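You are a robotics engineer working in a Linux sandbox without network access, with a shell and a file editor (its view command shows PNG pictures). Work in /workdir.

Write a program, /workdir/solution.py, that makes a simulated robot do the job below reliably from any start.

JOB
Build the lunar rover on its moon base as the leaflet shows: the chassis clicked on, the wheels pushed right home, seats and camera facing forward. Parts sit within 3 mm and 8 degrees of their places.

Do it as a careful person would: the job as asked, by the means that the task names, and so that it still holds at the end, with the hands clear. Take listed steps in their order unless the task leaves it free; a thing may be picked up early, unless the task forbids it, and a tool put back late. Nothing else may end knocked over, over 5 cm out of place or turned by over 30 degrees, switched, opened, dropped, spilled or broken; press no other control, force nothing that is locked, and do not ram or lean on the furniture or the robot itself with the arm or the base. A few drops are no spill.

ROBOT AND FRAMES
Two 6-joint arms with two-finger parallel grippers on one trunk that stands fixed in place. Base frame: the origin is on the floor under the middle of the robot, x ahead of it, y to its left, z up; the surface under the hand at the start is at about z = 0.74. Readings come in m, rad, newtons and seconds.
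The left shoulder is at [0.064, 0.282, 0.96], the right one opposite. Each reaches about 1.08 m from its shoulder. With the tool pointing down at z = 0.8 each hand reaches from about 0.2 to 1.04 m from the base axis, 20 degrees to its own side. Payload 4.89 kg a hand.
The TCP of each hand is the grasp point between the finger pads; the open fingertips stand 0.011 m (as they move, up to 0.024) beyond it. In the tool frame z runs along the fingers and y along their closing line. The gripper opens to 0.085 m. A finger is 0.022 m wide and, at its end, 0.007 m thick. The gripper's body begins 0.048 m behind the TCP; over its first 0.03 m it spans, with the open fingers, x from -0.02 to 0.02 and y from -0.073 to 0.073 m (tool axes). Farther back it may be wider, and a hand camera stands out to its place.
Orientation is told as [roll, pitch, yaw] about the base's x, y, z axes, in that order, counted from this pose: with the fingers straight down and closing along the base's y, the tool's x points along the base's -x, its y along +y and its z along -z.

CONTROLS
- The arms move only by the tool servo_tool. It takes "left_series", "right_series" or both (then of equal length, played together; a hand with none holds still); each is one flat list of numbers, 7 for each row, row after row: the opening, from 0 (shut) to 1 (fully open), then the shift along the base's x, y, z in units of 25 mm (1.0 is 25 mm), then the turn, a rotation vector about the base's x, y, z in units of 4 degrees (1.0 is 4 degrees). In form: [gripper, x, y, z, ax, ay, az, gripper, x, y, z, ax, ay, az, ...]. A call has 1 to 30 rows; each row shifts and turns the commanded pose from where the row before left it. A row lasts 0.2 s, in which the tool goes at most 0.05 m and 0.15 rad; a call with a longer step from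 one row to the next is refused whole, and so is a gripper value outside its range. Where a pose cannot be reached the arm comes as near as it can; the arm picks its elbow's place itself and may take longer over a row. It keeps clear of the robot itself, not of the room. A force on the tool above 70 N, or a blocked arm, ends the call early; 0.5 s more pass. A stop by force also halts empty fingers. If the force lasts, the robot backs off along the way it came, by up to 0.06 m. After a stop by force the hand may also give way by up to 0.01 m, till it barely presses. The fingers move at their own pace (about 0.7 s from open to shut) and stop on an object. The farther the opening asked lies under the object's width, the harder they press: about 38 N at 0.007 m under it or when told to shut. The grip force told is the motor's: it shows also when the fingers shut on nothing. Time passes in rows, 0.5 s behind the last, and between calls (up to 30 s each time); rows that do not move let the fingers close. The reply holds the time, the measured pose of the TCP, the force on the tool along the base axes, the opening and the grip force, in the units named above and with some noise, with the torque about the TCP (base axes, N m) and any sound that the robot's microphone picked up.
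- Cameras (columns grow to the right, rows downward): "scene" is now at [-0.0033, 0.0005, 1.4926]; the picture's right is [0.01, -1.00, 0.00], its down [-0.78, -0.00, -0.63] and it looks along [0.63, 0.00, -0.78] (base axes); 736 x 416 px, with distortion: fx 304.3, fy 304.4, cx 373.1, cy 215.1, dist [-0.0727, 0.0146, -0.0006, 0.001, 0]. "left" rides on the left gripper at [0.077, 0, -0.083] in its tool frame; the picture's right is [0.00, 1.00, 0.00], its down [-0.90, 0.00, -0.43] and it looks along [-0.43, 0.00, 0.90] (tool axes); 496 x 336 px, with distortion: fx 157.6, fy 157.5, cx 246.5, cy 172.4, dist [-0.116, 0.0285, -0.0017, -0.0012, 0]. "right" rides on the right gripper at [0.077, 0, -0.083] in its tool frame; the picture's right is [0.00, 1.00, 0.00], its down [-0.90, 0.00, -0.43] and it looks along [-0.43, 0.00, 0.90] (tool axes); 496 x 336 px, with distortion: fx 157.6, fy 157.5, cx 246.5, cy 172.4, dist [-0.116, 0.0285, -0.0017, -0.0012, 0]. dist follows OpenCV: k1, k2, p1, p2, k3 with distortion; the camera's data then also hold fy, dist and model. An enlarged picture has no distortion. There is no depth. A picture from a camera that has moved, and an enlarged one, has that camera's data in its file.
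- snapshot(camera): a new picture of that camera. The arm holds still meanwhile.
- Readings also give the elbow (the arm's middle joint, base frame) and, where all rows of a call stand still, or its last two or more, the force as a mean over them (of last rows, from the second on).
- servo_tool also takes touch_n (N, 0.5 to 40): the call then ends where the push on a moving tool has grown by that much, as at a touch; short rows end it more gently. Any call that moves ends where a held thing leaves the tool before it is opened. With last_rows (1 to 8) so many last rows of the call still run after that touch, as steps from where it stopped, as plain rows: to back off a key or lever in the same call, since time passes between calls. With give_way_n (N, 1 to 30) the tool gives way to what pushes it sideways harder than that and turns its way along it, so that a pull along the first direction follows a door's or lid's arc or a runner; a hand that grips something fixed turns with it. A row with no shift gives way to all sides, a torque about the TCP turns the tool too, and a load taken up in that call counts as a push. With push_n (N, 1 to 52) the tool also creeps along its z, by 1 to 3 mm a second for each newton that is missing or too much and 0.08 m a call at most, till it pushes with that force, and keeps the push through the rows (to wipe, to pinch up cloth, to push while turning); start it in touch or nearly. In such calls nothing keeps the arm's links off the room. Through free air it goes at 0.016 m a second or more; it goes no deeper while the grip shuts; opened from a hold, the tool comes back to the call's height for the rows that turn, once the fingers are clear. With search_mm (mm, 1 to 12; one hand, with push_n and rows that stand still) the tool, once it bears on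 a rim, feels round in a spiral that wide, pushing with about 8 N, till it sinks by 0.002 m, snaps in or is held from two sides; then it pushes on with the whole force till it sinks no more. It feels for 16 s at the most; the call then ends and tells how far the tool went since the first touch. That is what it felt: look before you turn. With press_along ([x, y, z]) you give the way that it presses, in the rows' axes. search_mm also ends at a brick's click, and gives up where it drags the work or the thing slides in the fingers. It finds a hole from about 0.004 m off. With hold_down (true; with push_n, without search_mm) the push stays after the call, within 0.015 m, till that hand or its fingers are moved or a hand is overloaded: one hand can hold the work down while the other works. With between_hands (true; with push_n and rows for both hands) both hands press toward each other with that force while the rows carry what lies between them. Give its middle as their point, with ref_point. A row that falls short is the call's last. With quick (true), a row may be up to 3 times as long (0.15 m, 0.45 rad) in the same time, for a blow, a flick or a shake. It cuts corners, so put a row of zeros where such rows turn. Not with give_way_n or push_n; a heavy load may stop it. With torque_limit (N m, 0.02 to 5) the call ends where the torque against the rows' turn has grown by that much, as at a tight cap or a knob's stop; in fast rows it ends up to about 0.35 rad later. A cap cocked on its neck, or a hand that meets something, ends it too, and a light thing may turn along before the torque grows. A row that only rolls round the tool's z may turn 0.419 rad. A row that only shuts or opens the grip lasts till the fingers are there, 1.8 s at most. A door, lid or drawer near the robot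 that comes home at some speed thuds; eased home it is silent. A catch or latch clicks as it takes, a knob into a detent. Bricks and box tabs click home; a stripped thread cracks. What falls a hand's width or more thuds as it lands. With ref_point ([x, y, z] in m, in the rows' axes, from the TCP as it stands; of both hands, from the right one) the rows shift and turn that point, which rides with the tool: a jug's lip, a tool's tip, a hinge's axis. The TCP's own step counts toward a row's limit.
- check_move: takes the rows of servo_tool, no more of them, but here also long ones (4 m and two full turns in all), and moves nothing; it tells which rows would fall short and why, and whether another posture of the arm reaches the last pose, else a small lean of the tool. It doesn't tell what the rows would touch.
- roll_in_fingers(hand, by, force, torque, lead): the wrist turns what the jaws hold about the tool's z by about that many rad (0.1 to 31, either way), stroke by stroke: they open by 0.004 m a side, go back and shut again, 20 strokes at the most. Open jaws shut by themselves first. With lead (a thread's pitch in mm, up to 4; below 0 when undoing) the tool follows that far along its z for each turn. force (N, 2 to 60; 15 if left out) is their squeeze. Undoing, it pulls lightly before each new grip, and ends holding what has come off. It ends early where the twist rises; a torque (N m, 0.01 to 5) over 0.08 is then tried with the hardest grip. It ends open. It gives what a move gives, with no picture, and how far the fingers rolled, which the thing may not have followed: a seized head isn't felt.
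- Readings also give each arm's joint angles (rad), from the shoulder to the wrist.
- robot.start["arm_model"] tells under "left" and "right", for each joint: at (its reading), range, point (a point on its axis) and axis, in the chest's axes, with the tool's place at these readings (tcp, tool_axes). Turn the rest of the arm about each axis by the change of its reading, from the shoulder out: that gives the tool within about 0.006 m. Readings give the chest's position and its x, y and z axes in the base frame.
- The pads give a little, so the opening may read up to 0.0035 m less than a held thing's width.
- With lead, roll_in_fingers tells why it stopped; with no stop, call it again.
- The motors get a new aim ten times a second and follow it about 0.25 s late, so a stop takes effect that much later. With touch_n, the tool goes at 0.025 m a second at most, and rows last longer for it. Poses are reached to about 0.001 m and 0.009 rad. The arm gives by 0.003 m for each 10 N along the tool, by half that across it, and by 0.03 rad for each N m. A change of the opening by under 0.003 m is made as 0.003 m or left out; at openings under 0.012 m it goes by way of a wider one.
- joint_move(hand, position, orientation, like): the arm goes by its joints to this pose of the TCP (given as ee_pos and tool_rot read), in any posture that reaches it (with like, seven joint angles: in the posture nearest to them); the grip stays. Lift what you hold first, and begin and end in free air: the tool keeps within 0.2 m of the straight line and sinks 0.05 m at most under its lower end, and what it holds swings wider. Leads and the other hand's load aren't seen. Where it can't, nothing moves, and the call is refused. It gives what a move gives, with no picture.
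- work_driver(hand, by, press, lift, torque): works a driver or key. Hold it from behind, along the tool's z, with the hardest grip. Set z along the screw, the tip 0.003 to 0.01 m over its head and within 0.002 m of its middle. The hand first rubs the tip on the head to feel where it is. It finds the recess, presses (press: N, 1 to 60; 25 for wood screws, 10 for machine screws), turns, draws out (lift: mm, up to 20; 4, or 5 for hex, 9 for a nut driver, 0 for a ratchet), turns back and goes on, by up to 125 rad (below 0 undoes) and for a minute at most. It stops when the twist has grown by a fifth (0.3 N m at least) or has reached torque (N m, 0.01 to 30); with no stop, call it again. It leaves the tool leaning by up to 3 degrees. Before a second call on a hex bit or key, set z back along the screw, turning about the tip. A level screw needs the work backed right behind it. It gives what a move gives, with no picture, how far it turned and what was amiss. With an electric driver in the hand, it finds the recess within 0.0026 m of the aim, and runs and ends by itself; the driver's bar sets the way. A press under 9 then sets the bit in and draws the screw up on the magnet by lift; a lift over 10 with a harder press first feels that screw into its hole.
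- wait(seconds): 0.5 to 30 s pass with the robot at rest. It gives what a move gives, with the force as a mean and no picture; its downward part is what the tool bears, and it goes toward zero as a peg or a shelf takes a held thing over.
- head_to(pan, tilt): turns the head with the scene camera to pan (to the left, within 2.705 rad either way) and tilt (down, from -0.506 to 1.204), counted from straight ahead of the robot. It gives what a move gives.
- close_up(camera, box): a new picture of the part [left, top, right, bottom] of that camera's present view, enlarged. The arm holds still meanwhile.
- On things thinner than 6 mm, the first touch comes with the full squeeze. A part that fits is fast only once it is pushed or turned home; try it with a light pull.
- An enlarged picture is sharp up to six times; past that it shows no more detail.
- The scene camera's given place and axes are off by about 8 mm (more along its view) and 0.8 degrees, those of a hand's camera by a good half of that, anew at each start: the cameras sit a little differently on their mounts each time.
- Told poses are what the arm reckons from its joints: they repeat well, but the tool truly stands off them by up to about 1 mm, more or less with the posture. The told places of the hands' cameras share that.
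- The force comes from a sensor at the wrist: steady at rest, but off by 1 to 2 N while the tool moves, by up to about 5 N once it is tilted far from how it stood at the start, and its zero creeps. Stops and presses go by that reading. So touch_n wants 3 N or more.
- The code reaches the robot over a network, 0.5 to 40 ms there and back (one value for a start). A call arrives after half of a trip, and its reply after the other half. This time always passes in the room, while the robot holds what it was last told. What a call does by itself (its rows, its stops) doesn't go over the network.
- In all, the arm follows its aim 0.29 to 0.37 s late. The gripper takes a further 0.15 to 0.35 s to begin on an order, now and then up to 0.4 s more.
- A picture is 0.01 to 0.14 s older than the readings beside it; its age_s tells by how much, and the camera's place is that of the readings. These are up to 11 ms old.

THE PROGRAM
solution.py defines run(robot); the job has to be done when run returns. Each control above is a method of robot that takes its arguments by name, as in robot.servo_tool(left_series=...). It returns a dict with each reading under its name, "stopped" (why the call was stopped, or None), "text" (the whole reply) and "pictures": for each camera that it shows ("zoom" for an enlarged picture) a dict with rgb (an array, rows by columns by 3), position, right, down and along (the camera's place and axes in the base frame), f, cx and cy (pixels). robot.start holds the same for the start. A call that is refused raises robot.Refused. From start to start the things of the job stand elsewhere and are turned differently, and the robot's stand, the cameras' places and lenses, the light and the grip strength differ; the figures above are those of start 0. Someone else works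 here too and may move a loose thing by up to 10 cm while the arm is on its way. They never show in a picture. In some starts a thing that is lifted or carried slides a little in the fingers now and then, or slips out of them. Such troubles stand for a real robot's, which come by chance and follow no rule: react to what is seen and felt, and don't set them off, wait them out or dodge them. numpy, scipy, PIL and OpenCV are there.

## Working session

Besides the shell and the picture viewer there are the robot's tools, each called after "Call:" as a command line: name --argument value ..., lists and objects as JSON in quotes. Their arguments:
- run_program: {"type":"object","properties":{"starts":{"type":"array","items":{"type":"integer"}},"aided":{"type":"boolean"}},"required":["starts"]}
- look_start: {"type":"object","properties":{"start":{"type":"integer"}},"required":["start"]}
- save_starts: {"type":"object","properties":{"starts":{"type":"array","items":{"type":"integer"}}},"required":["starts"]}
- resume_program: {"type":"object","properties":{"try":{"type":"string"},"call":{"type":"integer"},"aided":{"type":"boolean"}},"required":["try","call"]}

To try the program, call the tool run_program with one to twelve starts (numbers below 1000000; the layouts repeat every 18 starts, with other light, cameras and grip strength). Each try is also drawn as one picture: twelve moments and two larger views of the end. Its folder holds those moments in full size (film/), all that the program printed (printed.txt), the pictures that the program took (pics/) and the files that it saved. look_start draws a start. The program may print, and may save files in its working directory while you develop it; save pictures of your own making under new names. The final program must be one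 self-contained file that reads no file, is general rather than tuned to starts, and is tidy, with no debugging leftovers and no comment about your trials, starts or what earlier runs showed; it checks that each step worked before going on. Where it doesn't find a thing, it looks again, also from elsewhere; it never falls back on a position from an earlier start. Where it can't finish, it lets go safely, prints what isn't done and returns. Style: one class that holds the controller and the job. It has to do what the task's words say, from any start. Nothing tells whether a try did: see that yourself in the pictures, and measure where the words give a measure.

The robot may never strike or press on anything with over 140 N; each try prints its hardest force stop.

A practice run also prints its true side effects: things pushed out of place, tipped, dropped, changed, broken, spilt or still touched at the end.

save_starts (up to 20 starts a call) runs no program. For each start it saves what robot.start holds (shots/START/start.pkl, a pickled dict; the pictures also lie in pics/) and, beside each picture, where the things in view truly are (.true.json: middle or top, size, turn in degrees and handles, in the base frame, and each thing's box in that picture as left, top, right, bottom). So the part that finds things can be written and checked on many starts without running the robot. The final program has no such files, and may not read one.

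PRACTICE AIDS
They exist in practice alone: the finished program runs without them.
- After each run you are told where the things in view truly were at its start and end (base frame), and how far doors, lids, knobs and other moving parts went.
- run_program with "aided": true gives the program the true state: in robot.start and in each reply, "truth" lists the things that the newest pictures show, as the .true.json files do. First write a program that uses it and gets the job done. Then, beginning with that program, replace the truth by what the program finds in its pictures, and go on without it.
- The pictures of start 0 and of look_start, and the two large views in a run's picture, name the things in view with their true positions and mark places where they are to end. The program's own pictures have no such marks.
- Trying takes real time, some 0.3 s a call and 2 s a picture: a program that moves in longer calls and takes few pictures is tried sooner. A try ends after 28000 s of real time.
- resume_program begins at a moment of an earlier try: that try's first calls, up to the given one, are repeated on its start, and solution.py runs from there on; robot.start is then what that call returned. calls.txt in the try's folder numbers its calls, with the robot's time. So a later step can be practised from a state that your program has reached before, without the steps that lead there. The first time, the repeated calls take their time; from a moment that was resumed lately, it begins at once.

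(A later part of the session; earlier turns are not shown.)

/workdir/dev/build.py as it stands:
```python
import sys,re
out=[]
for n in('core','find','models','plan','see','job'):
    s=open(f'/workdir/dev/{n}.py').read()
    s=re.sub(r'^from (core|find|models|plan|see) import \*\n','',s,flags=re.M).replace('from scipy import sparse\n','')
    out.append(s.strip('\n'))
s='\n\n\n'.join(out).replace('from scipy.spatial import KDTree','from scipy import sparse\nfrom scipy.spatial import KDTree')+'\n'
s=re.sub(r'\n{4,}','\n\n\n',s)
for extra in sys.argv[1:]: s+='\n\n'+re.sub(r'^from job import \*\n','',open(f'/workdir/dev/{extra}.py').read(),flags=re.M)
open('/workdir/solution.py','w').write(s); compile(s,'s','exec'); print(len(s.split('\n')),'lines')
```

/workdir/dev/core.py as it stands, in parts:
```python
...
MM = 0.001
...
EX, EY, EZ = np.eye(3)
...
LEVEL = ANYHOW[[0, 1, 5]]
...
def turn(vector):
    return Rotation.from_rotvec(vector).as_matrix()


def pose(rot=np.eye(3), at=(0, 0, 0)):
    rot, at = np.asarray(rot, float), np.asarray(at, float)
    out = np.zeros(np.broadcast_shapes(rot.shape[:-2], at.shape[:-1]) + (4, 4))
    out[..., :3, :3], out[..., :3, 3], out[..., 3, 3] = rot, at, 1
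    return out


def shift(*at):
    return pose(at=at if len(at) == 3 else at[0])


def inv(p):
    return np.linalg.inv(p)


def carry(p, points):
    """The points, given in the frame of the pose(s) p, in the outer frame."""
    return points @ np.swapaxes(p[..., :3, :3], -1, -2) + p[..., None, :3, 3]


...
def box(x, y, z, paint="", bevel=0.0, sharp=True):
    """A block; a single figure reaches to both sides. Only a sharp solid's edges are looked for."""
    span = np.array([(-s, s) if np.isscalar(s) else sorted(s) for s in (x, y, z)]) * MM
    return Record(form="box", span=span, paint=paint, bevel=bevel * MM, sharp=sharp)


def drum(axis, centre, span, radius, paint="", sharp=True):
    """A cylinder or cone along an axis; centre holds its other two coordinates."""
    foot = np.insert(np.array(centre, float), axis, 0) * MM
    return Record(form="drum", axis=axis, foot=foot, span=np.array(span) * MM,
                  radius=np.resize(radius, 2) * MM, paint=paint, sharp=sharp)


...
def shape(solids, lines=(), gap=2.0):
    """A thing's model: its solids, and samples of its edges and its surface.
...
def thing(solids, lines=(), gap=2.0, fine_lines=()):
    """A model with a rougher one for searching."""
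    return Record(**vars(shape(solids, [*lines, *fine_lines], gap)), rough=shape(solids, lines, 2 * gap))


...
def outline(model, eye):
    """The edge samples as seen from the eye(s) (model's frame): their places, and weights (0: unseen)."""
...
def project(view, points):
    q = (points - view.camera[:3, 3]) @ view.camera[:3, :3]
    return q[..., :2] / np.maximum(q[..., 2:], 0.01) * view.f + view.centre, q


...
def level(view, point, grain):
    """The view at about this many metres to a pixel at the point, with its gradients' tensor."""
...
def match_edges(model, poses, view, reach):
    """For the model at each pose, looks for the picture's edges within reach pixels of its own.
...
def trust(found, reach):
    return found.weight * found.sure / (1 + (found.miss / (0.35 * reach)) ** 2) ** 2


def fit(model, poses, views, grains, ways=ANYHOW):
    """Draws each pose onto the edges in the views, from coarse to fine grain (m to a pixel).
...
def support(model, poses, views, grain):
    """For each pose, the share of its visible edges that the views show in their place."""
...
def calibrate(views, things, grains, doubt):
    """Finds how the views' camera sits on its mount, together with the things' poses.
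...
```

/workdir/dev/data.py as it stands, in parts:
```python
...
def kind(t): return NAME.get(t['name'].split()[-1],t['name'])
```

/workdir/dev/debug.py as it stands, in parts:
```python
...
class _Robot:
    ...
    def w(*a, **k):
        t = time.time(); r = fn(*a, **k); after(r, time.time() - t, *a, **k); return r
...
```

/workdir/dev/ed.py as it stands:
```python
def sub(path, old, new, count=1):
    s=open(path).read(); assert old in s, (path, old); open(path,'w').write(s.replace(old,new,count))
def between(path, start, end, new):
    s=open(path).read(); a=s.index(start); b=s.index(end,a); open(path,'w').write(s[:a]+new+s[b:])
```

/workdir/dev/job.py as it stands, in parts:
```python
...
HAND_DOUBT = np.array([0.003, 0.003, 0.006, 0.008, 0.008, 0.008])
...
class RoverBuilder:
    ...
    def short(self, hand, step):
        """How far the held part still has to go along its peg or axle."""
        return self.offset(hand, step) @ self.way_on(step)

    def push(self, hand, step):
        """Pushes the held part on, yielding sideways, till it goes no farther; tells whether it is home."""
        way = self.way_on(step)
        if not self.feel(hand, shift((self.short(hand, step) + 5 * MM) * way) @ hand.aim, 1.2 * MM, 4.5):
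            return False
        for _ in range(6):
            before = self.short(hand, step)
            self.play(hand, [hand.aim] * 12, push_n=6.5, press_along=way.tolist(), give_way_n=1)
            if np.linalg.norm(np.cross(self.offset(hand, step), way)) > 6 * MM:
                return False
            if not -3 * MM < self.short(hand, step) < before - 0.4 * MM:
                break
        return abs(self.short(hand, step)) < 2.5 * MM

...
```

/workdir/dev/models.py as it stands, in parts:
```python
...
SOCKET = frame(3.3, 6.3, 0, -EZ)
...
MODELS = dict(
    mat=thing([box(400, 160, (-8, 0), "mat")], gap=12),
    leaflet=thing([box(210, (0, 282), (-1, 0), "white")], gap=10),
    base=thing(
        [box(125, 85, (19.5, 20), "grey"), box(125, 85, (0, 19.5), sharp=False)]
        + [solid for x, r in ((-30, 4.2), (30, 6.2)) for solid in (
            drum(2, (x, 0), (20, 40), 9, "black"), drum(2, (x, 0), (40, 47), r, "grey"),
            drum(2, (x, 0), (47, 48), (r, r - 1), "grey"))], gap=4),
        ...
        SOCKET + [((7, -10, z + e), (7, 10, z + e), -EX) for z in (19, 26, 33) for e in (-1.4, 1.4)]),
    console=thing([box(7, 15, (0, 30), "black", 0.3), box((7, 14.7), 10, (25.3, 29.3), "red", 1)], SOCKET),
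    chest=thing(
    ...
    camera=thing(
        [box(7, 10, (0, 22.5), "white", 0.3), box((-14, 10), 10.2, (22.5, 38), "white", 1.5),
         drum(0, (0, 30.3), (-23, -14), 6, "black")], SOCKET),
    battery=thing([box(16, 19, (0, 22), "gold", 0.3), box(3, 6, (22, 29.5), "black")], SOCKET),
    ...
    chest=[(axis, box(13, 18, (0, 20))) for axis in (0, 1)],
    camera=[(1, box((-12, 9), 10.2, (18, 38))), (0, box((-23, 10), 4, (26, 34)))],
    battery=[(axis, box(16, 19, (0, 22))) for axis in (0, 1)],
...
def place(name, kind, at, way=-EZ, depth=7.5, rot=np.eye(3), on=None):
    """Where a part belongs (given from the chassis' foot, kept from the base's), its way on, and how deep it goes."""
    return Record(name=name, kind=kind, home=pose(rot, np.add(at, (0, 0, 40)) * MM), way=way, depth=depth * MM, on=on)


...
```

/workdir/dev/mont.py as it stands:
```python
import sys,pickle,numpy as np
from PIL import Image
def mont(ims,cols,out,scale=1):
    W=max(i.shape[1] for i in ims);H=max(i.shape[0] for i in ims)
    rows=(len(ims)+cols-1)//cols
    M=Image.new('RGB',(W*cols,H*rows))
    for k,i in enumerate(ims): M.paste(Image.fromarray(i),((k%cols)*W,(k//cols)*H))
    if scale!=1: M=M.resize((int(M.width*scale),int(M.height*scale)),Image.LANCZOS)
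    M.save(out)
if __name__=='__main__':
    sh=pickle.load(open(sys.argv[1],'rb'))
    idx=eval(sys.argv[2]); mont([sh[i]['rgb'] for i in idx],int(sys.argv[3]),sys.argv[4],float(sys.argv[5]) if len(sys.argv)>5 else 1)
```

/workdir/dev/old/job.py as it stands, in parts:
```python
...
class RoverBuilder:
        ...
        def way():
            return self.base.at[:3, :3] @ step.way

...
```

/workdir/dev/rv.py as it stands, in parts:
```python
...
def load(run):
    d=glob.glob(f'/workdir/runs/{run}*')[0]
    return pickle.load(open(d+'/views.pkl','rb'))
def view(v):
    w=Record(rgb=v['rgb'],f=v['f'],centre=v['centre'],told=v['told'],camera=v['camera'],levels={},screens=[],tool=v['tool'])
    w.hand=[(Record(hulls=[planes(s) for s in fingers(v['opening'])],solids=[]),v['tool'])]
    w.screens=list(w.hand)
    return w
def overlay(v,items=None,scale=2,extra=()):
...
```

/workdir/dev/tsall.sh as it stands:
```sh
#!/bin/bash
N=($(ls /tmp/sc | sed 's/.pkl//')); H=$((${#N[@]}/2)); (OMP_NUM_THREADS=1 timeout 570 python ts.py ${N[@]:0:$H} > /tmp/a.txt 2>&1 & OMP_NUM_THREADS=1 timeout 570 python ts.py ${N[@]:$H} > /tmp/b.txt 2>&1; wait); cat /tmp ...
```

View /tmp/o.png

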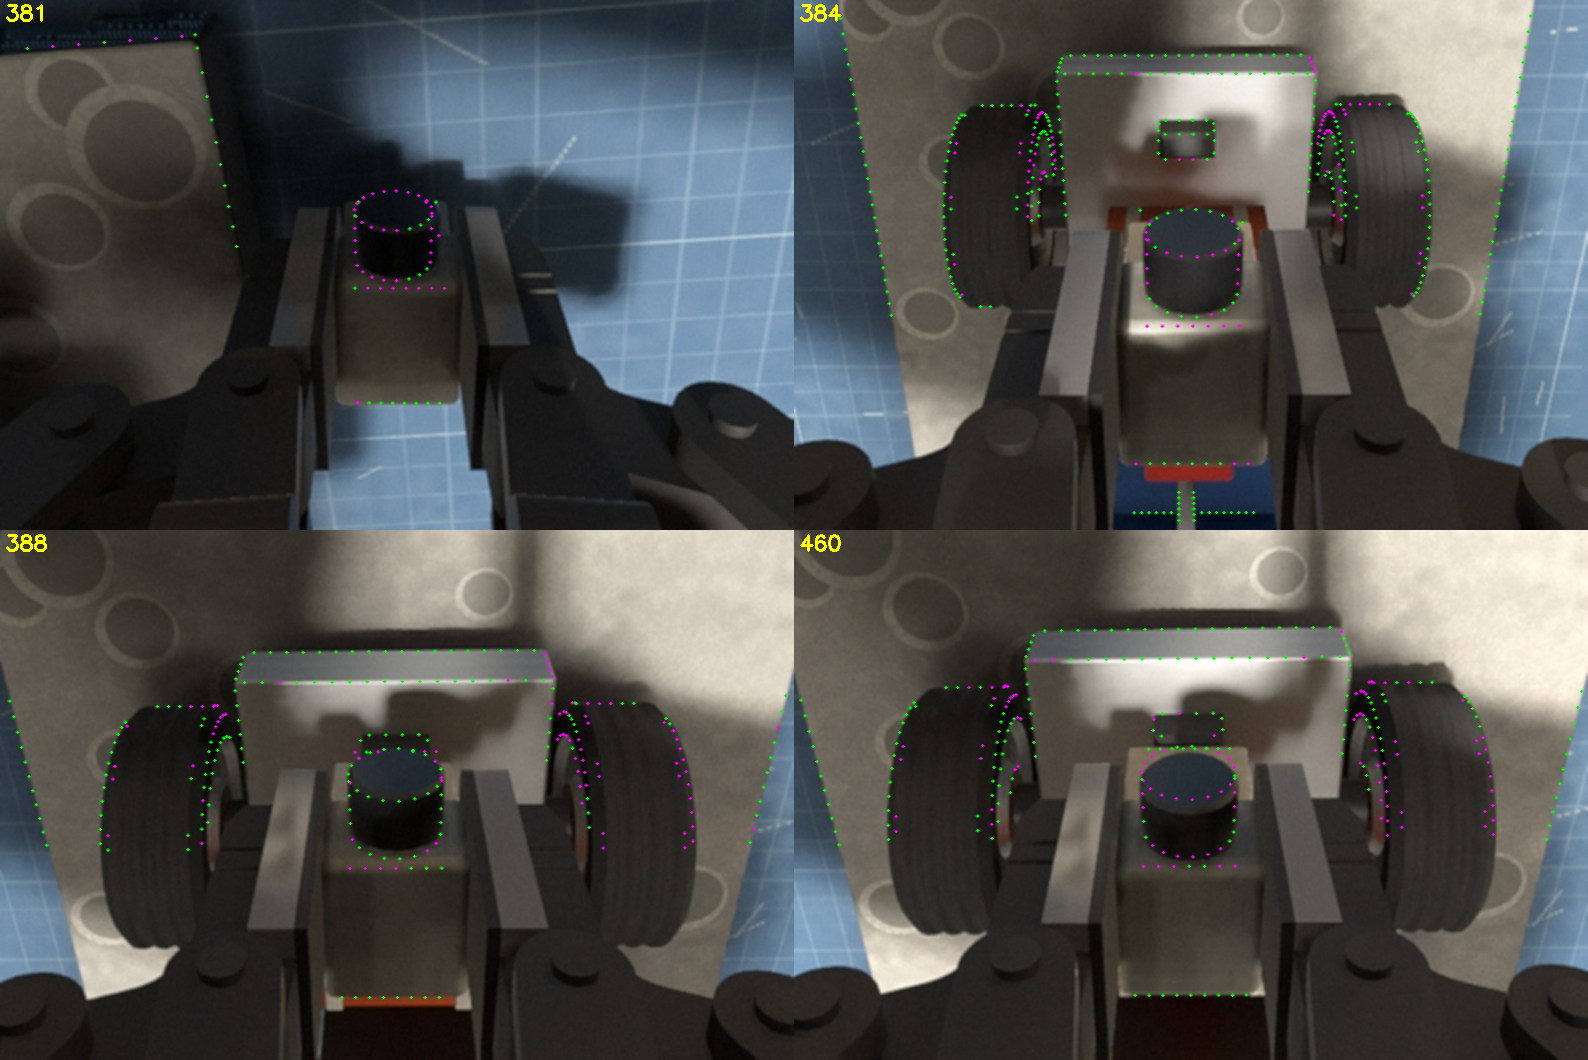

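```bash
cd /workdir/dev && cat geo2.py; cat t24.py t21.py t20.py
```

```text
import sys
from core import *; from data import *; import core as C
from viz import draw; from mont import mont
M=pickle.load(open('/tmp/mounts.pkl','rb'))
def peg(x,y,z,p): return box((x-p.px,x+p.px),(y-p.py,y+p.py),(z,z+p.ph),'dark')
def circle(y,r,n=24):
    t=np.arange(n+1)*2*np.pi/n; r=r/np.cos(np.pi/n); P=np.c_[r*np.cos(t),np.full(n+1,y),r*np.sin(t)]
    return [(a,b,EY*np.sign(y)) for a,b in zip(P,P[1:])]
def rect(x,y,z): 
    P=[(-x,-y,z),(x,-y,z),(x,y,z),(-x,y,z)]; return [(a,b,EZ) for a,b in zip(P,P[1:]+P[:1])]
G={
'seat':(dict(x=12,x1=12,y=12.5,h=12,bx=7,H=39,s0=18.5,ds=7,sw=1.2,by=12.5),lambda p:shape([box((-p.x,p.x),(-p.y,p.y),(0,p.h),'b',.3),box((p.bx,p.x1),(-p.by,p.by),(p.h,p.H),'b',1)],[((p.bx,-10,p.s0+k*p.ds+e*p.sw),(p.bx,10,p.s0+k*p.ds+e*p.sw),-EX) for k in range(3) for e in(-1,1)]),[0,0,19.5],[]),
'console':(dict(x=7,y=15,H=30,bx=15,by=10,b0=24.5,b1=29.5),lambda p:shape([box((-p.x,p.x),(-p.y,p.y),(0,p.H),'b',.3),box((p.x,p.bx),(-p.by,p.by),(p.b0,p.b1),'b',1)]),[4,0,15],[]),
'camera':(dict(x=7,y=10,h=22,x0=-14,x1=10,hy=10,H=38,r=6,lz=30,lx=-23),lambda p:shape([box((-p.x,p.x),(-p.y,p.y),(0,p.h),'b',.3),box((p.x0,p.x1),(-p.hy,p.hy),(p.h,p.H),'b',1.5),drum(0,(0,p.lz),(p.lx,p.x0),p.r,'b')]),[-6.5,0,19],[]),
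'chest':(dict(x=13,y=18,H=20,s0=10.5,s1=13.5),lambda p:shape([box((-p.x,p.x),(-p.y,p.y),(0,p.H),'b',.3)],[((-p.x,s*y,p.H),(p.x,s*y,p.H),EZ) for s in(-1,1) for y in(p.s0,p.s1)]+[((k*p.x,s*y,0),(k*p.x,s*y,p.H),k*EX) for s in(-1,1) for k in(-1,1) for y in(p.s0,p.s1)]),[0,0,10],[]),
'battery':(dict(x=16,y=19,H=22,px=3,py=6,ph=8),lambda p:shape([box((-p.x,p.x),(-p.y,p.y),(0,p.H),'b',.3),peg(0,0,p.H,p)]),[0,0,15],[]),
'roof':(dict(x=20,y=28,h=11,H=14.2,ix=18.4,iy=26.4,gx=9.7,gy=9.1,e=.55),lambda p:shape([box((-p.x,p.x),(-p.y,p.y),(p.H-.5,p.H),'b'),box(p.x,p.y,(0,p.H-.5),'b',sharp=False)],rect(p.ix,p.iy,p.H)+[((i*p.gx+e*p.e,-26,p.H),(i*p.gx+e*p.e,26,p.H),EZ) for i in(-1,0,1) for e in(-1,1)]+[((-18,i*p.gy+e*p.e,p.H),(18,i*p.gy+e*p.e,p.H),EZ) for i in(-2,-1,0,1,2) for e in(-1,1)]),[0,0,7],['h']),
'mast':(dict(R=10,h=14,h2=18,r=6,H=62,t=3.5,T=72),lambda p:shape([drum(2,(0,0),(0,p.h),p.R,'g'),drum(2,(0,0),(p.h,p.h2),(p.R,p.r),'g'),drum(2,(0,0),(p.h2,p.H),p.r,'g'),drum(2,(0,0),(p.H,p.T),p.t,'g')]),[0,0,36],[]),
'dish':(dict(R=24,h0=18,h1=25,f0=2.8,f1=1.8,fz=17,T=31),lambda p:shape([drum(2,(0,0),(0,12),8,'g'),drum(2,(0,0),(12,p.h0),(8,p.R),'g'),drum(2,(0,0),(p.h0,p.h1),p.R,'g'),drum(2,(0,0),(p.h1,p.T),(p.f0,p.f1),'g')]),[0,0,15.5],['fz']),
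'wheel':(dict(R=24,w=7.4,R1=22.4,W=9,r=17.5,hub=7.5,hole=3.5),lambda p:shape([drum(1,(0,0),(-p.w,p.w),p.R,'g'),drum(1,(0,0),(-p.W,-p.w),(p.R1,p.R),'g'),drum(1,(0,0),(p.w,p.W),(p.R,p.R1),'g')],[l for s in(-1,1) for r,n in((p.r,36),(p.hub,18),(p.hole,9)) for l in circle(s*p.W,r,n)]),[0,0,0],[]),
'chassis':(dict(x=100,y=28,H=12,px=3,py=6,ph=8,x1=-86,x2=-55,x3=-26,x4=9,sy=14.5,x5=52,x6=88,r=4,mh=12,a1=-60.4,a2=64.5,az=6,ar=3,ay=52.5,cy=34,cr=5),lambda p:shape([box((-p.x,p.x),(-p.y,p.y),(0,p.H),'g',.3)]+[peg(x,y,p.H,p) for x,y in[(p.x1,0),(p.x2,0),(p.x3,0),(p.x4,p.sy),(p.x4,-p.sy),(p.x5,0)]]+[drum(2,(p.x6,0),(p.H,p.H+p.mh),p.r,'g')]+[drum(1,(a,p.az),sorted((s*y0,s*y1)),r,'g') for a in(p.a1,p.a2) for s in(-1,1) for y0,y1,r in[(p.y,p.cy,p.cr),(p.cy,p.ay,p.ar)]]),[0,0,12],[]),
}
INST={k:[] for k in G}
for L in range(18):
    sh=load(L)
    for i,t in enumerate(sh[0]['truth']):
        k=kind(t)
        if k in G and (k=='wheel' or (t['tilt']<1 and abs(t['foot_top_z'][0]-.748)<.0005)) and (not sys.argv[1:] or k in sys.argv[1:]):
            S=[s for s in sh if s['tag'].endswith(f':{i}')]
            if any(u['name']==t['name'] and u['centre']==t['centre'] for u in S[-1]['truth']):
                R=turn([0,0,np.radians(t['yaw'])]); T=pose(R,t['centre']-R@np.array(G[k][2])*MM)
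                T[2,3]=.772 if k=='wheel' else .748
                INST[k].append(Record(L=L,T=T,V=[as_view(s,M[L,s['cam']]) for s in S]))
ims=[]
for name in sys.argv[1:] or G:
    par,mk,_,fixed=G[name]; I=INST[name][:18]; keys=[k for k in par if k not in fixed]; free=np.array([1,1,.05,0,0,1])
    m=mk(Record(**par))
    for o in I: o.T=fit(m,o.T,o.V,(.8e-3,.5e-3),free*[1,1,0,0,0,1])[0]
    for it,(grain,reach) in enumerate([(.6e-3,4)]*2+[(0,4)]*2+[(0,2.5)]*4):
        m=mk(Record(**par)); ms=[]
        for k in keys:
            m2=mk(Record(**{**par,k:par[k]+1e-3}))
            if len(m2.point)!=len(m.point): m2=mk(Record(**{**par,k:par[k]-1e-3})); ms.append((m2,-1e-3))
            else: ms.append((m2,1e-3))
        n=len(keys); H=np.eye(n)*3; g=np.zeros(n); back=[]
        for o in I:
            A=[];b=[];w=[];T=o.T
            for j,v in enumerate(o.V):
                f=match_edges(m,T[None],level(v,T[:3,3],grain),reach); eye=carry(inv(T),v.camera[None,:3,3]); p0=outline(m,eye)[0][0]
                cols=[np.sum(((outline(m2,eye)[0][0]-p0)/e)@T[:3,:3].T*f.gradient[0],1) if len(m2.point)==len(m.point) else np.zeros(len(p0)) for m2,e in ms]
                sv=np.zeros((len(p0),9)); sv[:,3*j:3*j+3]=-f.gradient[0]*1e-3
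                A.append(np.c_[np.array(cols).T,np.c_[f.gradient[0]*1e-3,np.cross(f.points[0]-T[:3,3],f.gradient[0])*1e-2]*[1,1,0,0,0,1],sv]);b.append(f.miss[0]);w.append(trust(f,reach*1.5)[0])
            A=np.concatenate(A);b=np.concatenate(b);w=np.concatenate(w); h=(A.T*w)@A; r=(A.T*w)@b
            dv=np.concatenate([(v.camera[:3,3]-v.__dict__.setdefault('c0',v.camera[:3,3].copy()))*1e3 for v in o.V]); r[n+6:]-=dv*20
            D=np.linalg.inv(h[n:,n:]+np.diag([1]*6+[20]*9)); H+=h[:n,:n]-h[:n,n:]@D@h[n:,:n]; g+=r[:n]-h[:n,n:]@D@r[n:]; back.append((D,h[n:,:n],r[n:]))
        x=np.linalg.solve(H,g)
        for k,d in zip(keys,x): par[k]+=d
        for o,(D,hb,r) in zip(I,back):
            y=D@(r-hb@x); o.T=pose(turn(y[3:6]*1e-2)@o.T[:3,:3],o.T[:3,3]+y[:3]*1e-3)
            for j,v in enumerate(o.V): v.camera=shift(y[6+3*j:9+3*j]*1e-3)@v.camera
    print(name,len(I),{k:round(float(v),1) for k,v in par.items()},'\n  sup',np.array([support(m,o.T,o.V,.4e-3)[0] for o in I]),'shift rms',np.std([(v.camera[:3,3]-v.c0)*1e3 for o in I for v in o.V],0),flush=True)
    ims+=[draw(C,v,[(m,I[1].T)],2,320) for v in I[1].V]
mont(ims,6,'/tmp/m.png')
from rv import *
ims=[]
for run,c in(('019_start3',535),('019_start4',448),('019_start5',438),('019_start3',762),('019_start5',526),('019_start2',397)):
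    v={v['call']:v for v in load(run)}[c]; m=MODELS[v['load']]; w=view(v)
    at,s=realign(m,v['tool']@v['held'],w)
    ims.append(overlay(v,[(m,at)],scale=2)[100:560,200:800])
mont(ims,3,'/tmp/o.png')
import pickle,glob,collections,numpy as np
T=collections.defaultdict(list);F=collections.defaultdict(list)
for f in glob.glob('/tmp/st_*.pkl'):
    o=pickle.load(open(f,'rb')); best={}
    for k,rank,m,on,d,i in o:
        if on==k and d<.02: best[k,i]=max(best.get((k,i),(0,0)),(m,-rank))
        else: F[k].append((round(m,2),on if d<.04 else '-'))
    for (k,i),m in best.items(): T[k].append(m)
n=len(glob.glob('/tmp/st_*.pkl'))
for k in T: print(k,len(T[k]),'/',n,'true',np.round(np.percentile([m for m,_ in T[k]],[0,5,20,50,90]),2),'worst rank',-min(r for _,r in T[k]),'\n    false',' '.join(f'{m:.2f}{o[:4]}' for m,o in sorted(F[k])[::-1][:12]))
from scenes import *
for name in sys.argv[1:]:
    pic,mount,base,tr=pickle.load(open(f'/tmp/sc/{name}.pkl','rb'))
    me=builder(); me.base=Record(kind='base',model=MODELS['base'],at=base); me.scene_mount=mount
    v=as_view(pic,mount); v.hand=[]; me.find_stage(v); me.screen([v],me.things()); room=me.room(); out=[]
    for k in dict.fromkeys(s.kind for s in STEPS):
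        m=MODELS[k]
        for rank,p in enumerate(spots(m,v,TABLE+MAT,me.table)[:8 if k!='chassis' else 2]):
            fl=ground(room,p); p=hit_plane(v,project(v,p)[0],fl+m.middle[2])
            if not shows(v,p): continue
            f=locate(room,k,[v],p,max(m.size,.02),[fl]); c=centre(f); t=min(tr,key=lambda t:np.linalg.norm(t['centre']-c))
            out.append((k,rank,f.merit,kind(t),np.linalg.norm(t['centre']-c),tr.index(t)))
    pickle.dump(out,open(f'/tmp/st_{name}.pkl','wb'))
```

```bash
cd /workdir/dev && cat > geo3.py <<'E'
"""dimension fit on recorded runs: python geo3.py kind..."""
from rv import *
import sys,os,glob
np.set_printoptions(precision=2,suppress=True,linewidth=200)
kd=lambda t:{'block':'battery'}.get(t['name'].split()[-1],t['name'].split()[-1])
G={
'seat':(dict(x=12,y=12.5,h=12,bx=7,x1=12,H=39,s0=19,ds=7,sw=1.4,by=12.5),lambda p:shape([box(p.x,p.y,(0,p.h),'b',.3),box((p.bx,p.x1),p.by,(p.h,p.H),'b',1)],[((p.bx,-10,p.s0+k*p.ds+e*p.sw),(p.bx,10,p.s0+k*p.ds+e*p.sw),-EX) for k in range(3) for e in(-1,1)])),
'console':(dict(x=7,y=15,H=30,bx=14.7,by=10,b0=25.3,b1=29.3),lambda p:shape([box(p.x,p.y,(0,p.H),'b',.3),box((p.x,p.bx),p.by,(p.b0,p.b1),'b',1)])),
'camera':(dict(x=7,y=10,h=22.5,x0=-14,x1=10,hy=10.2,H=38,r=6,lz=30.3,lx=-23,bv=1.5),lambda p:shape([box(p.x,p.y,(0,p.h),'b',.3),box((p.x0,p.x1),p.hy,(p.h,p.H),'b',p.bv),drum(0,(0,p.lz),(p.lx,p.x0),p.r,'b')])),
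'chest':(dict(x=13,y=18,H=20,s0=10.5,s1=13.5),lambda p:shape([box(p.x,p.y,(0,p.H),'b',.3)],[((-p.x,s*y,p.H),(p.x,s*y,p.H),EZ) for s in(-1,1) for y in(p.s0,p.s1)]+[((k*p.x,s*y,0),(k*p.x,s*y,p.H),k*EX) for s in(-1,1) for k in(-1,1) for y in(p.s0,p.s1)])),
'battery':(dict(x=16,y=19,H=22,px=3,py=6,ph=29.5),lambda p:shape([box(p.x,p.y,(0,p.H),'b',.3),box(p.px,p.py,(p.H,p.ph),'b')])),
'mast':(dict(R=10,h=14,h2=18,r=6,H=62,t=3.5,T=71.5),lambda p:shape([drum(2,(0,0),(0,p.h),p.R,'g'),drum(2,(0,0),(p.h,p.h2),(p.R,p.r),'g'),drum(2,(0,0),(p.h2,p.H),p.r,'g'),drum(2,(0,0),(p.H,p.T),p.t,'g')])),
}
INST={k:[] for k in G}
for d in sorted(glob.glob('/workdir/runs/0[12][8902]_*')):
    try: V=pickle.load(open(d+'/views.pkl','rb'))
    except Exception: continue
    for i,v in enumerate(V):
        if v['load'] in sys.argv[1:] and not V[i-1]['load']:
            k=v['load']; near=[at for kk,at,b in V[i-2]['things'] if kk==k and not b]
            if not near: continue
            T=min(near,key=lambda a:np.linalg.norm((a-V[i-2]['tool'])[:3,3]))
            if T[2,2]<.999 or abs(T[2,3]-.748)>.002: continue
            c=carry(T,MODELS[k].middle[None])[0]
            W=[view(u) for u in V[max(0,i-12):i] if not u['load'] and np.abs(project(view(u),c)[0]/u['rgb'].shape[1::-1]-.5).max()<.12 and u['f']>400]
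            if len(W)>=4: INST[k].append(Record(T=T,V=W[-4:]))
for name in sys.argv[1:]:
    par,mk=G[name]; I=INST[name][:18]; keys=list(par); m=mk(Record(**par))
    for o in I: o.T=fit(m,o.T,o.V[:3],(.8e-3,.5e-3))[0]
    for it,(grain,reach) in enumerate([(.5e-3,4)]*2+[(.35e-3,4)]*2+[(.35e-3,2.5)]*4):
        m=mk(Record(**par)); ms=[]
        for k in keys:
            m2=mk(Record(**{**par,k:par[k]+1e-3}))
            if len(m2.point)!=len(m.point): m2=mk(Record(**{**par,k:par[k]-1e-3})); ms.append((m2,-1e-3))
            else: ms.append((m2,1e-3))
        n=len(keys); H=np.eye(n)*3; g=np.zeros(n); back=[]
        for o in I:
            A=[];b=[];w=[];T=o.T
            for j,v in enumerate(o.V):
                f=match_edges(m,T[None],level(v,T[:3,3],grain),reach); eye=carry(inv(T),v.camera[None,:3,3]); p0=outline(m,eye)[0][0]
                cols=[np.sum(((outline(m2,eye)[0][0]-p0)/e)@T[:3,:3].T*f.gradient[0],1) if len(m2.point)==len(m.point) else np.zeros(len(p0)) for m2,e in ms]
                sv=np.zeros((len(p0),12)); sv[:,3*j:3*j+3]=-f.gradient[0]*1e-3
                A.append(np.c_[np.array(cols).T,np.c_[f.gradient[0]*1e-3,np.cross(f.points[0]-T[:3,3],f.gradient[0])*1e-2]*[1,1,1,.3,.3,1],sv]);b.append(f.miss[0]);w.append(trust(f,reach*1.5)[0])
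            A=np.concatenate(A);b=np.concatenate(b);w=np.concatenate(w); h=(A.T*w)@A; r=(A.T*w)@b
            dv=np.concatenate([(v.camera[:3,3]-v.__dict__.setdefault('c0',v.camera[:3,3].copy()))*1e3 for v in o.V]); r[n+6:]-=dv*20
            D=np.linalg.inv(h[n:,n:]+np.diag([1]*6+[20]*12)); H+=h[:n,:n]-h[:n,n:]@D@h[n:,:n]; g+=r[:n]-h[:n,n:]@D@r[n:]; back.append((D,h[n:,:n],r[n:]))
        x=np.linalg.solve(H,g)
        for k,d in zip(keys,x): par[k]+=d
        for o,(D,hb,r) in zip(I,back):
            y=D@(r-hb@x); o.T=pose(turn(y[3:6]*1e-2*[.3,.3,1])@o.T[:3,:3],o.T[:3,3]+y[:3]*1e-3)
            for j,v in enumerate(o.V): v.camera=shift(y[6+3*j:9+3*j]*1e-3)@v.camera
    print(name,len(I),{k:round(float(v),2) for k,v in par.items()},'\n  sup',np.array([support(m,o.T,o.V,.4e-3)[0] for o in I]),'z',np.mean([o.T[2,3] for o in I])*1e3,flush=True)
    mont([overlay(dict(rgb=v.rgb,f=v.f,centre=v.centre,told=v.told,camera=v.camera,tool=v.tool,opening=.06,call=0),[(m,o.T)],2.5)[160:660,370:870] for o in I[-3:] for v in o.V],4,f'/tmp/m_{name}.png')
E
python geo3.py camera console seat chest battery mast
```

```text
camera 3 {'x': 7.02, 'y': 10.01, 'h': 23.03, 'x0': -14.02, 'x1': 10.1, 'hy': 10.01, 'H': 37.42, 'r': 6.1, 'lz': 30.0, 'lx': -22.83, 'bv': 0.39} 
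  sup [0.8  0.72 0.7 ] z 749.0186018383347Traceback (most recent call last):
  File "/workdir/dev/geo3.py", line 53, in <module>
    mont([overlay(dict(rgb=v.rgb,f=v.f,centre=v.centre,told=v.told,camera=v.camera,tool=v.tool,opening=.06,call=0),[(m,o.T)],2.5)[160:660,370:870] for o in I[-3:] for v in o.V],4,f'/tmp/m_{name}.png')
          ~~~~~~~^^^^^^^^^^^^^^^^^^^^^^^^^^^^^^^^^^^^^^^^^^^^^^^^^^^^^^^^^^^^^^^^^^^^^^^^^^^^^^^^^^^^^^^^^^^^^^^^^^^^^^^^^^^^^^^^
  File "/workdir/dev/rv.py", line 20, in overlay
    if not shows(w,carry(T,model.rough.points)).any(): continue
                           ^^^^^^^^^^^
AttributeError: 'types.SimpleNamespace' object has no attribute 'rough'. Did you mean: 'round'?
```

View /tmp/m_camera.png

```text
The path /tmp/m_camera.png does not exist. Please provide a valid path.
```

```bash
cd /workdir/dev && sed -i 's/abs(T\[2,3\]-.748)>.002/abs(T[2,3]-.745)>.006/; s/V\[max(0,i-12):i\]/V[max(0,i-40):i]/; s/.max()<.12 and u\[.f.\]>400/.max()<.2 and u["f"]>250/; s/\[(m,o.T)\],2.5)/[(Record(**vars(m),rough=m),o.T)],2.5)/' geo3.py && python geo3.py camera console seat chest battery mast
```

```text
camera 5 {'x': 7.0, 'y': 10.0, 'h': 23.12, 'x0': -14.14, 'x1': 9.95, 'hy': 9.99, 'H': 37.43, 'r': 6.17, 'lz': 29.99, 'lx': -22.91, 'bv': 0.29} 
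  sup [0.8  0.8  0.71 0.79 0.7 ] z 749.1169849445372
console 7 {'x': 6.95, 'y': 14.88, 'H': 29.86, 'bx': 14.37, 'by': 9.94, 'b0': 24.97, 'b1': 29.14} 
  sup [0.75 0.83 0.8  0.85 0.85 0.89 0.89] z 749.2058225794684
seat 18 {'x': 11.95, 'y': 12.53, 'h': 11.46, 'bx': 6.85, 'x1': 11.97, 'H': 38.75, 's0': 18.86, 'ds': 7.04, 'sw': 1.47, 'by': 12.43} 
  sup [0.76 0.79 0.73 0.67 0.77 0.72 0.78 0.73 0.7  0.73 0.84 0.77 0.81 0.7  0.77 0.77 0.81 0.82] z 749.4706592089037
chest 8 {'x': 13.02, 'y': 17.97, 'H': 19.78, 's0': 10.47, 's1': 13.57} 
  sup [0.88 0.82 0.85 0.84 0.76 0.83 0.84 0.84] z 749.2814456238075
battery 7 {'x': 15.9, 'y': 18.93, 'H': 21.9, 'px': 2.98, 'py': 5.98, 'ph': 29.18} 
  sup [0.86 0.83 0.86 0.85 0.84 0.84 0.82] z 748.8885444663476
mast 4 {'R': 9.94, 'h': 14.03, 'h2': 18.04, 'r': 5.88, 'H': 62.37, 't': 3.45, 'T': 71.32} 
  sup [0.79 0.79 0.75 0.7 ] z 748.8979191499421
```

View /tmp/m_camera.png

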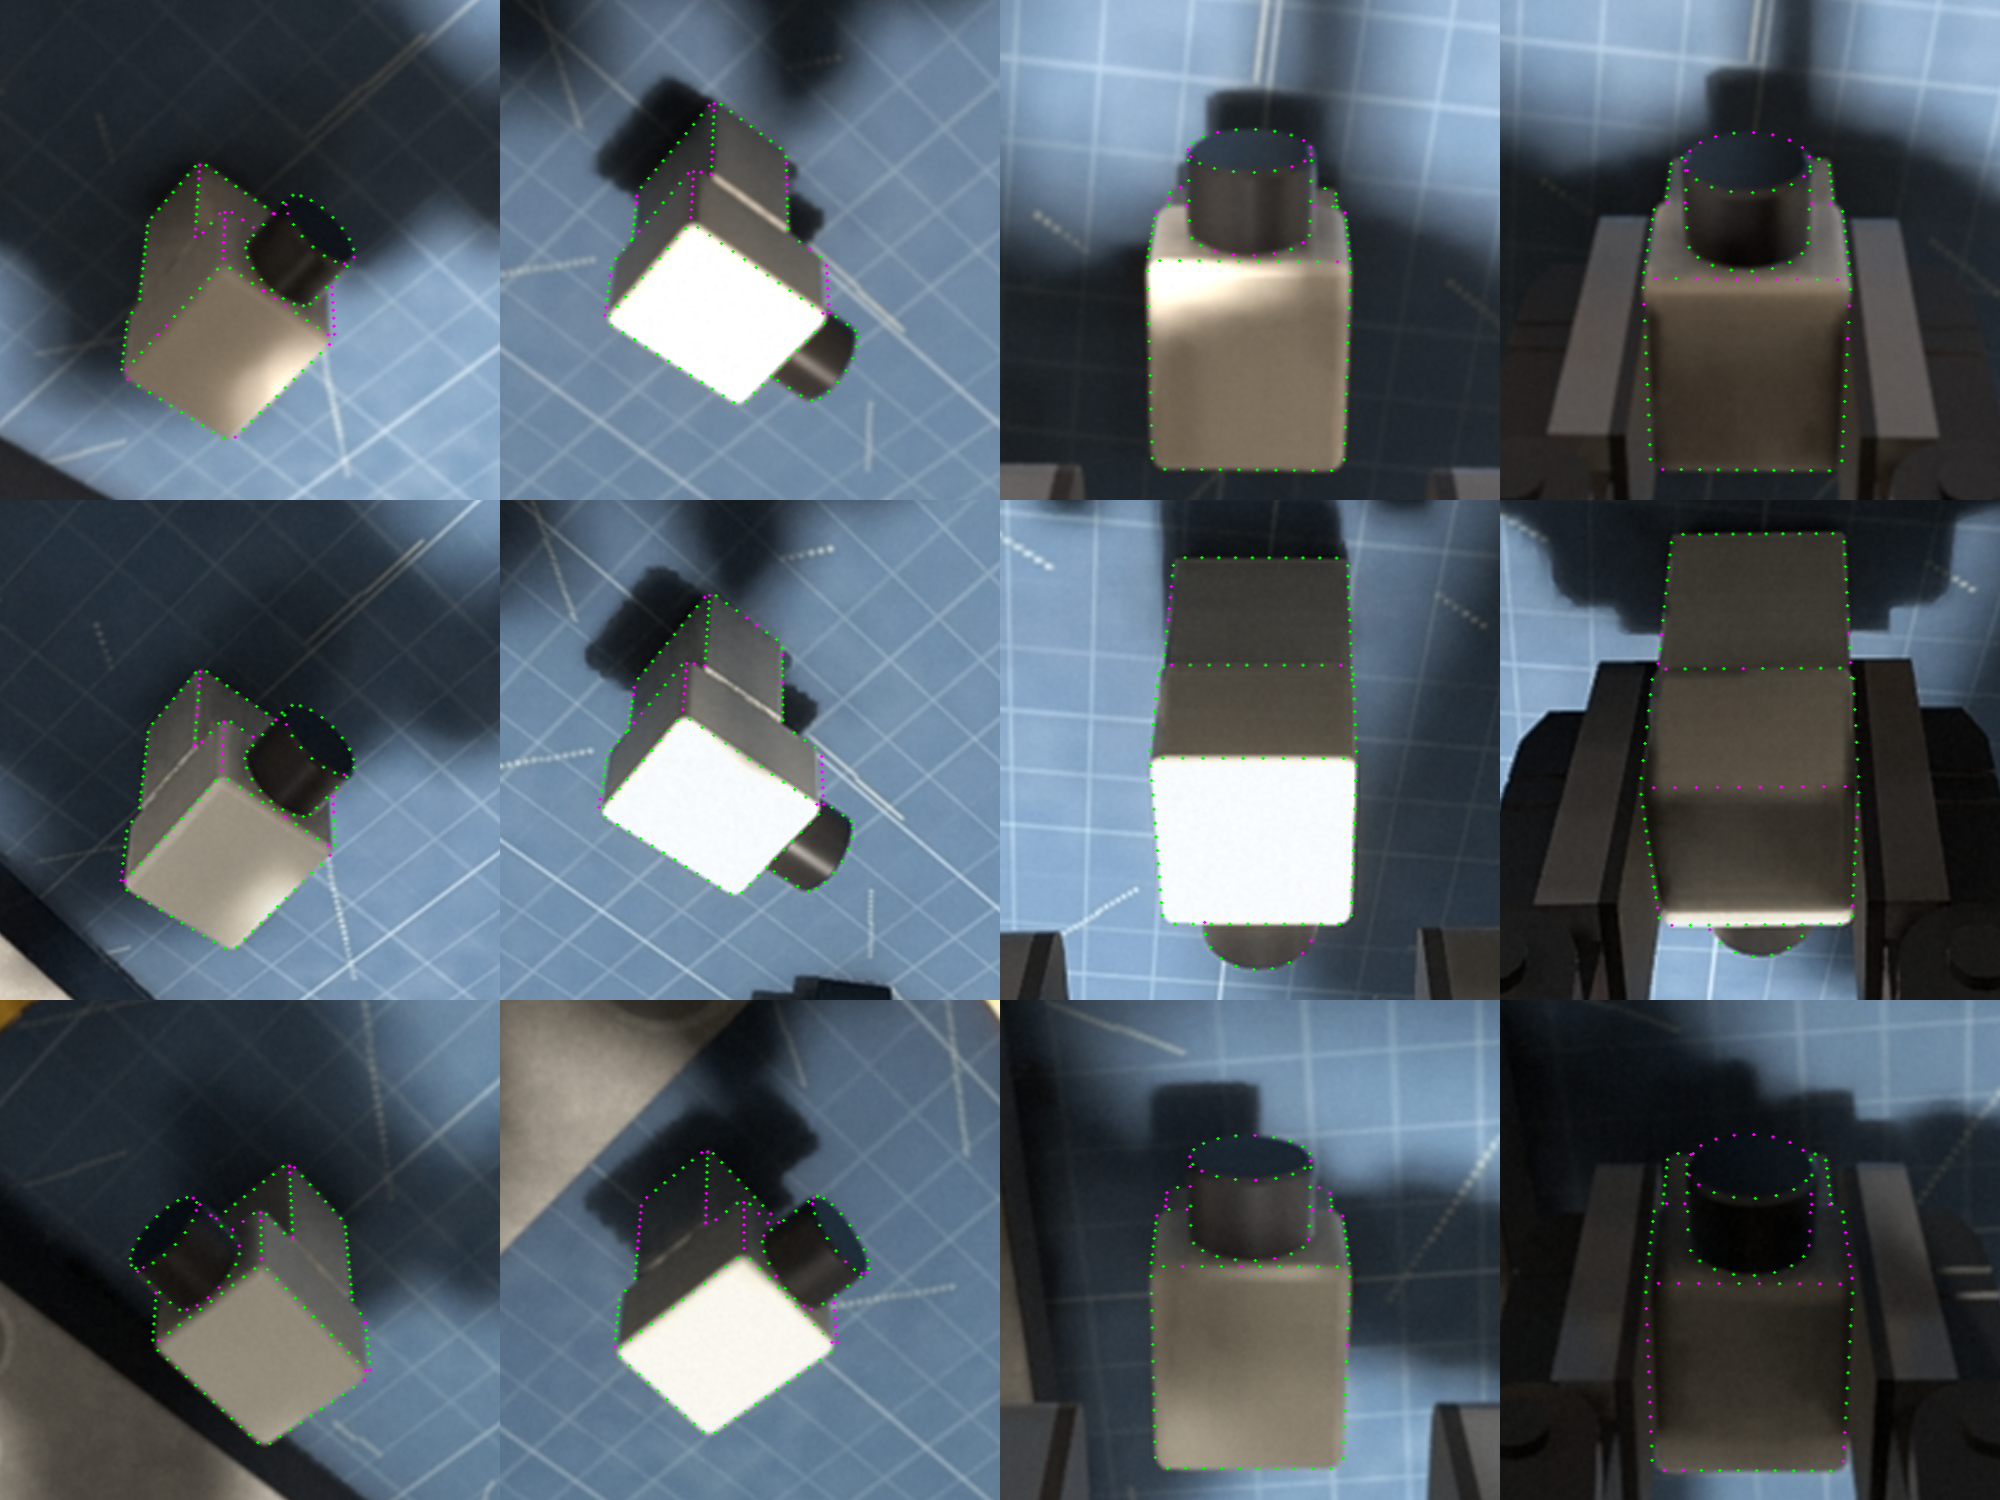

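```bash
cd /workdir/dev && cat > /tmp/e.py <<'E'
from ed import *
sub('models.py','''        [box(7, 10, (0, 22.5), "white", 0.3), box((-14, 10), 10.2, (22.5, 38), "white", 1.5),
         drum(0, (0, 30.3), (-23, -14), 6, "black")], SOCKET),''','''        [box(7, 10, (0, 23), "white", 0.3), box((-14, 10), 10, (23, 37.7), "white", 0.4),
         drum(0, (0, 30.1), (-23, -14), 6.2, "black")], SOCKET),''')
sub('models.py','box((7, 14.7), 10, (25.3, 29.3), "red", 1)','box((7, 14.5), 10, (25.1, 29.2), "red", 1)')
sub('models.py','camera=[(1, box((-12, 9), 10.2, (18, 38)))','camera=[(1, box((-12, 9), 10, (18, 38)))')
sub('models.py','''    return Record(name=name, kind=kind, home=pose(rot, np.add(at, (0, 0, 40)) * MM), way=way, depth=depth * MM, on=on)''',
'''    return Record(name=name, kind=kind, home=pose(rot, np.add(at, (0, 0, 40)) * MM), way=way, depth=depth * MM, on=on,
                  slack=(3.6 if way[2] else 2.5) * MM)''')
sub('job.py','return abs(self.short(hand, step)) < 2.5 * MM','return abs(self.short(hand, step)) < step.slack')
sub('job.py','if not -3 * MM < self.short(hand, step) < before - 0.4 * MM:','if not -step.slack < self.short(hand, step) < before - 0.4 * MM:')
E
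PYTHONPATH=. python /tmp/e.py
cat > t27.py <<'E'
from rv import *
import sys
np.set_printoptions(precision=2,suppress=True,linewidth=200)
kd=lambda t:{'block':'battery'}.get(t['name'].split()[-1],t['name'].split()[-1])
_MID = dict(seat=[0,0,19.5],console=[4,0,15],camera=[-6.5,0,19],chest=[0,0,10],battery=[0,0,15],roof=[0,0,7],mast=[0,0,36],dish=[0,0,15.5],wheel=[0,0,0],chassis=[0,0,12])
def base(top,x=125,y=85):
    return thing([box(x, y, (top-.5, top), "grey"), box(x, y, (0, top-.5), sharp=False)]
        + [solid for x, r in ((-30, 4.2), (30, 6.2)) for solid in (drum(2, (x, 0), (top, 40), 9, "black"), drum(2, (x, 0), (40, 47), r, "grey"), drum(2, (x, 0), (47, 48), (r, r - 1), "grey"))], gap=4)
for par in ((20,125,85),(19.2,125,85),(20,124.6,84.6),(19.6,124.7,84.7),(20,125.4,85.4)):
  B=base(*par); E=[]; S=[]; G=[]
  for run in ('022_start80','022_start83','022_start84','022_start86','022_start88'):
    V=load(run); mounts={}; at0=[a for k,a,_ in V[12]['things'] if k=='base'][0]
    for side,vs in ((1,V[0:4]),(-1,V[5:9])):
        W=[view(v) for v in vs]
        for w in W: w.camera=w.told@np.linalg.inv(V[-1]['told'])@V[-1]['camera'] if V[-1]['side']==side else w.told@[np.linalg.inv(v['told'])@v['camera'] for v in V if v['side']==side][-1]
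        mounts[side],(at,)=calibrate(W,[(B,at0,LEVEL)],[1.5*MM,0,0],HAND_DOUBT); S.append(support(B,at,W,0)[0])
    for i,v in enumerate(V):
        if v['load'] in('chest','battery','seat','console','camera') and not V[i-1]['load']:
            k=v['load']; T=min([at for kk,at,b in V[i-2]['things'] if kk==k and not b],key=lambda a:np.linalg.norm((a-V[i-2]['tool'])[:3,3]))
            c=carry(T,MODELS[k].middle[None])[0]
            U=[u for u in V[max(0,i-40):i] if not u['load'] and np.abs(project(view(u),c)[0]/u['rgb'].shape[1::-1]-.5).max()<.2 and u['f']>250][-4:-1]
            W=[view(u) for u in U]
            for w,u in zip(W,U): w.camera=w.told@mounts[u['side']]
            if len(W)<3 or T[2,2]<.999: continue
            T=fit(MODELS[k],T,W,[MM,.5*MM])[0]; t=min([t for t in U[-1]['truth'] if kd(t)==k],key=lambda t:np.linalg.norm(t['centre']-c))
            E.append((carry(T,np.array([_MID[k]])*MM)[0]-t['centre'])*1e3); E[-1][2]=(T[2,3]-t['foot_top_z'][0])*1e3; G.append(support(MODELS[k],T,W,.4*MM)[0])
  print(par,'base sup',np.mean(S).round(3),'n',len(E),'err',np.mean(E,0),np.std(E,0),'sup',np.mean(G).round(3),flush=True)
E
python t27.py
```

```text
(20, 125, 85) base sup 0.87 n 17 err [0.1  0.33 0.65] [0.48 0.39 0.43] sup 0.744
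(19.2, 125, 85) base sup 0.872 n 17 err [0.09 0.27 0.31] [0.45 0.29 0.4 ] sup 0.754
(20, 124.6, 84.6) base sup 0.871 n 17 err [0.1  0.3  0.54] [0.46 0.31 0.38] sup 0.736
(19.6, 124.7, 84.7) base sup 0.873 n 17 err [0.1  0.29 0.4 ] [0.45 0.3  0.38] sup 0.74
(20, 125.4, 85.4) base sup 0.866 n 17 err [0.08 0.33 0.75] [0.48 0.43 0.43] sup 0.72
```

```bash
cd /workdir/dev && sed -i 's/^for par in .*/for par in ((19,125,85),(18.5,125,85),(18,125,85),(17.5,125,85),(18.5,124.8,84.8),(18.5,125,84.6),(18.5,124.6,85)):/' t27.py && python t27.py
```

```text
(19, 125, 85) base sup 0.871 n 17 err [0.09 0.26 0.22] [0.44 0.28 0.42] sup 0.754
(18.5, 125, 85) base sup 0.866 n 17 err [0.09 0.26 0.01] [0.43 0.28 0.45] sup 0.748
(18, 125, 85) base sup 0.857 n 17 err [ 0.1   0.27 -0.19] [0.44 0.3  0.51] sup 0.733
(17.5, 125, 85) base sup 0.849 n 17 err [ 0.11  0.28 -0.38] [0.44 0.3  0.55] sup 0.717
(18.5, 124.8, 84.8) base sup 0.867 n 17 err [ 0.1   0.28 -0.07] [0.44 0.3  0.46] sup 0.726
(18.5, 125, 84.6) base sup 0.858 n 17 err [ 0.09  0.3  -0.08] [0.44 0.31 0.41] sup 0.724
(18.5, 124.6, 85) base sup 0.853 n 17 err [ 0.11  0.27 -0.07] [0.44 0.3  0.53] sup 0.725
```

```bash
cd /workdir/dev && cat > /tmp/e.py <<'E'
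from ed import *
sub('models.py','[box(125, 85, (19.5, 20), "grey"), box(125, 85, (0, 19.5), sharp=False)]','[box(125, 85, (18.6, 19.1), "grey"), box(125, 85, (0, 18.6), sharp=False)]')
sub('models.py','drum(2, (x, 0), (20, 40), 9, "black")','drum(2, (x, 0), (19.1, 40), 9, "black")')
E
PYTHONPATH=. python /tmp/e.py && time ./tsall.sh
```

```text
018_start0 34 14s 
018_start1 34 14s wheel 0.55(dish 0.53) 
018_start3 39 16s console 0.64 
019_start0 34 14s roof 0.64!!13 mast 0.67!!12 
019_start2 34 14s wheel 0.54 
019_start3 39 16s console 0.63 
019_start4 34 13s wheel 0.57 wheel 0.57 wheel 0.57 roof 0.64 
019_start5 34 14s wheel 0.61 
019_start6 34 15s wheel 0.55(dish 0.54) 
L0 34 15s wheel 0.58 wheel 0.60(dish 0.57) roof 0.63!!15 
L1 34 14s wheel 0.53(dish 0.50) 
L10 38 16s chest 0.61!!19 
L11 43 19s wheel 0.62 wheel 0.65 wheel 0.66 seat 0.58 console 0.62 
L12 34 14s mast 0.66 
L13 40 16s wheel 0.55 wheel 0.56 wheel 0.56 wheel 0.64 battery 0.64 roof 0.60 
L14 34 14s wheel 0.61 
L15 34 14s 
L16 34 14s wheel 0.59 
L17 34 14s wheel 0.54 wheel 0.65 roof 0.66 
L2 40 16s wheel 0.55 wheel 0.55 wheel 0.66 battery 0.66 
L3 34 14s console 0.65 
L4 34 14s wheel 0.57 wheel 0.59 seat 0.65 roof 0.62 
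L5 34 14s wheel 0.57 wheel 0.59(dish 0.56) wheel 0.60 wheel 0.65 
L6 34 14s wheel 0.54(dish 0.54) wheel 0.61 
L7 34 14s wheel 0.54 console 0.65 roof 0.63 
L8 39 18s battery 0.65(camera 0.63) roof 0.62 
L9 34 14s mast 0.67!!17 
real	3m35.708s
user	6m50.780s
sys	0m2.788s
```

```bash
cd /workdir/dev && python build.py debug
```

```text
1751 lines
```

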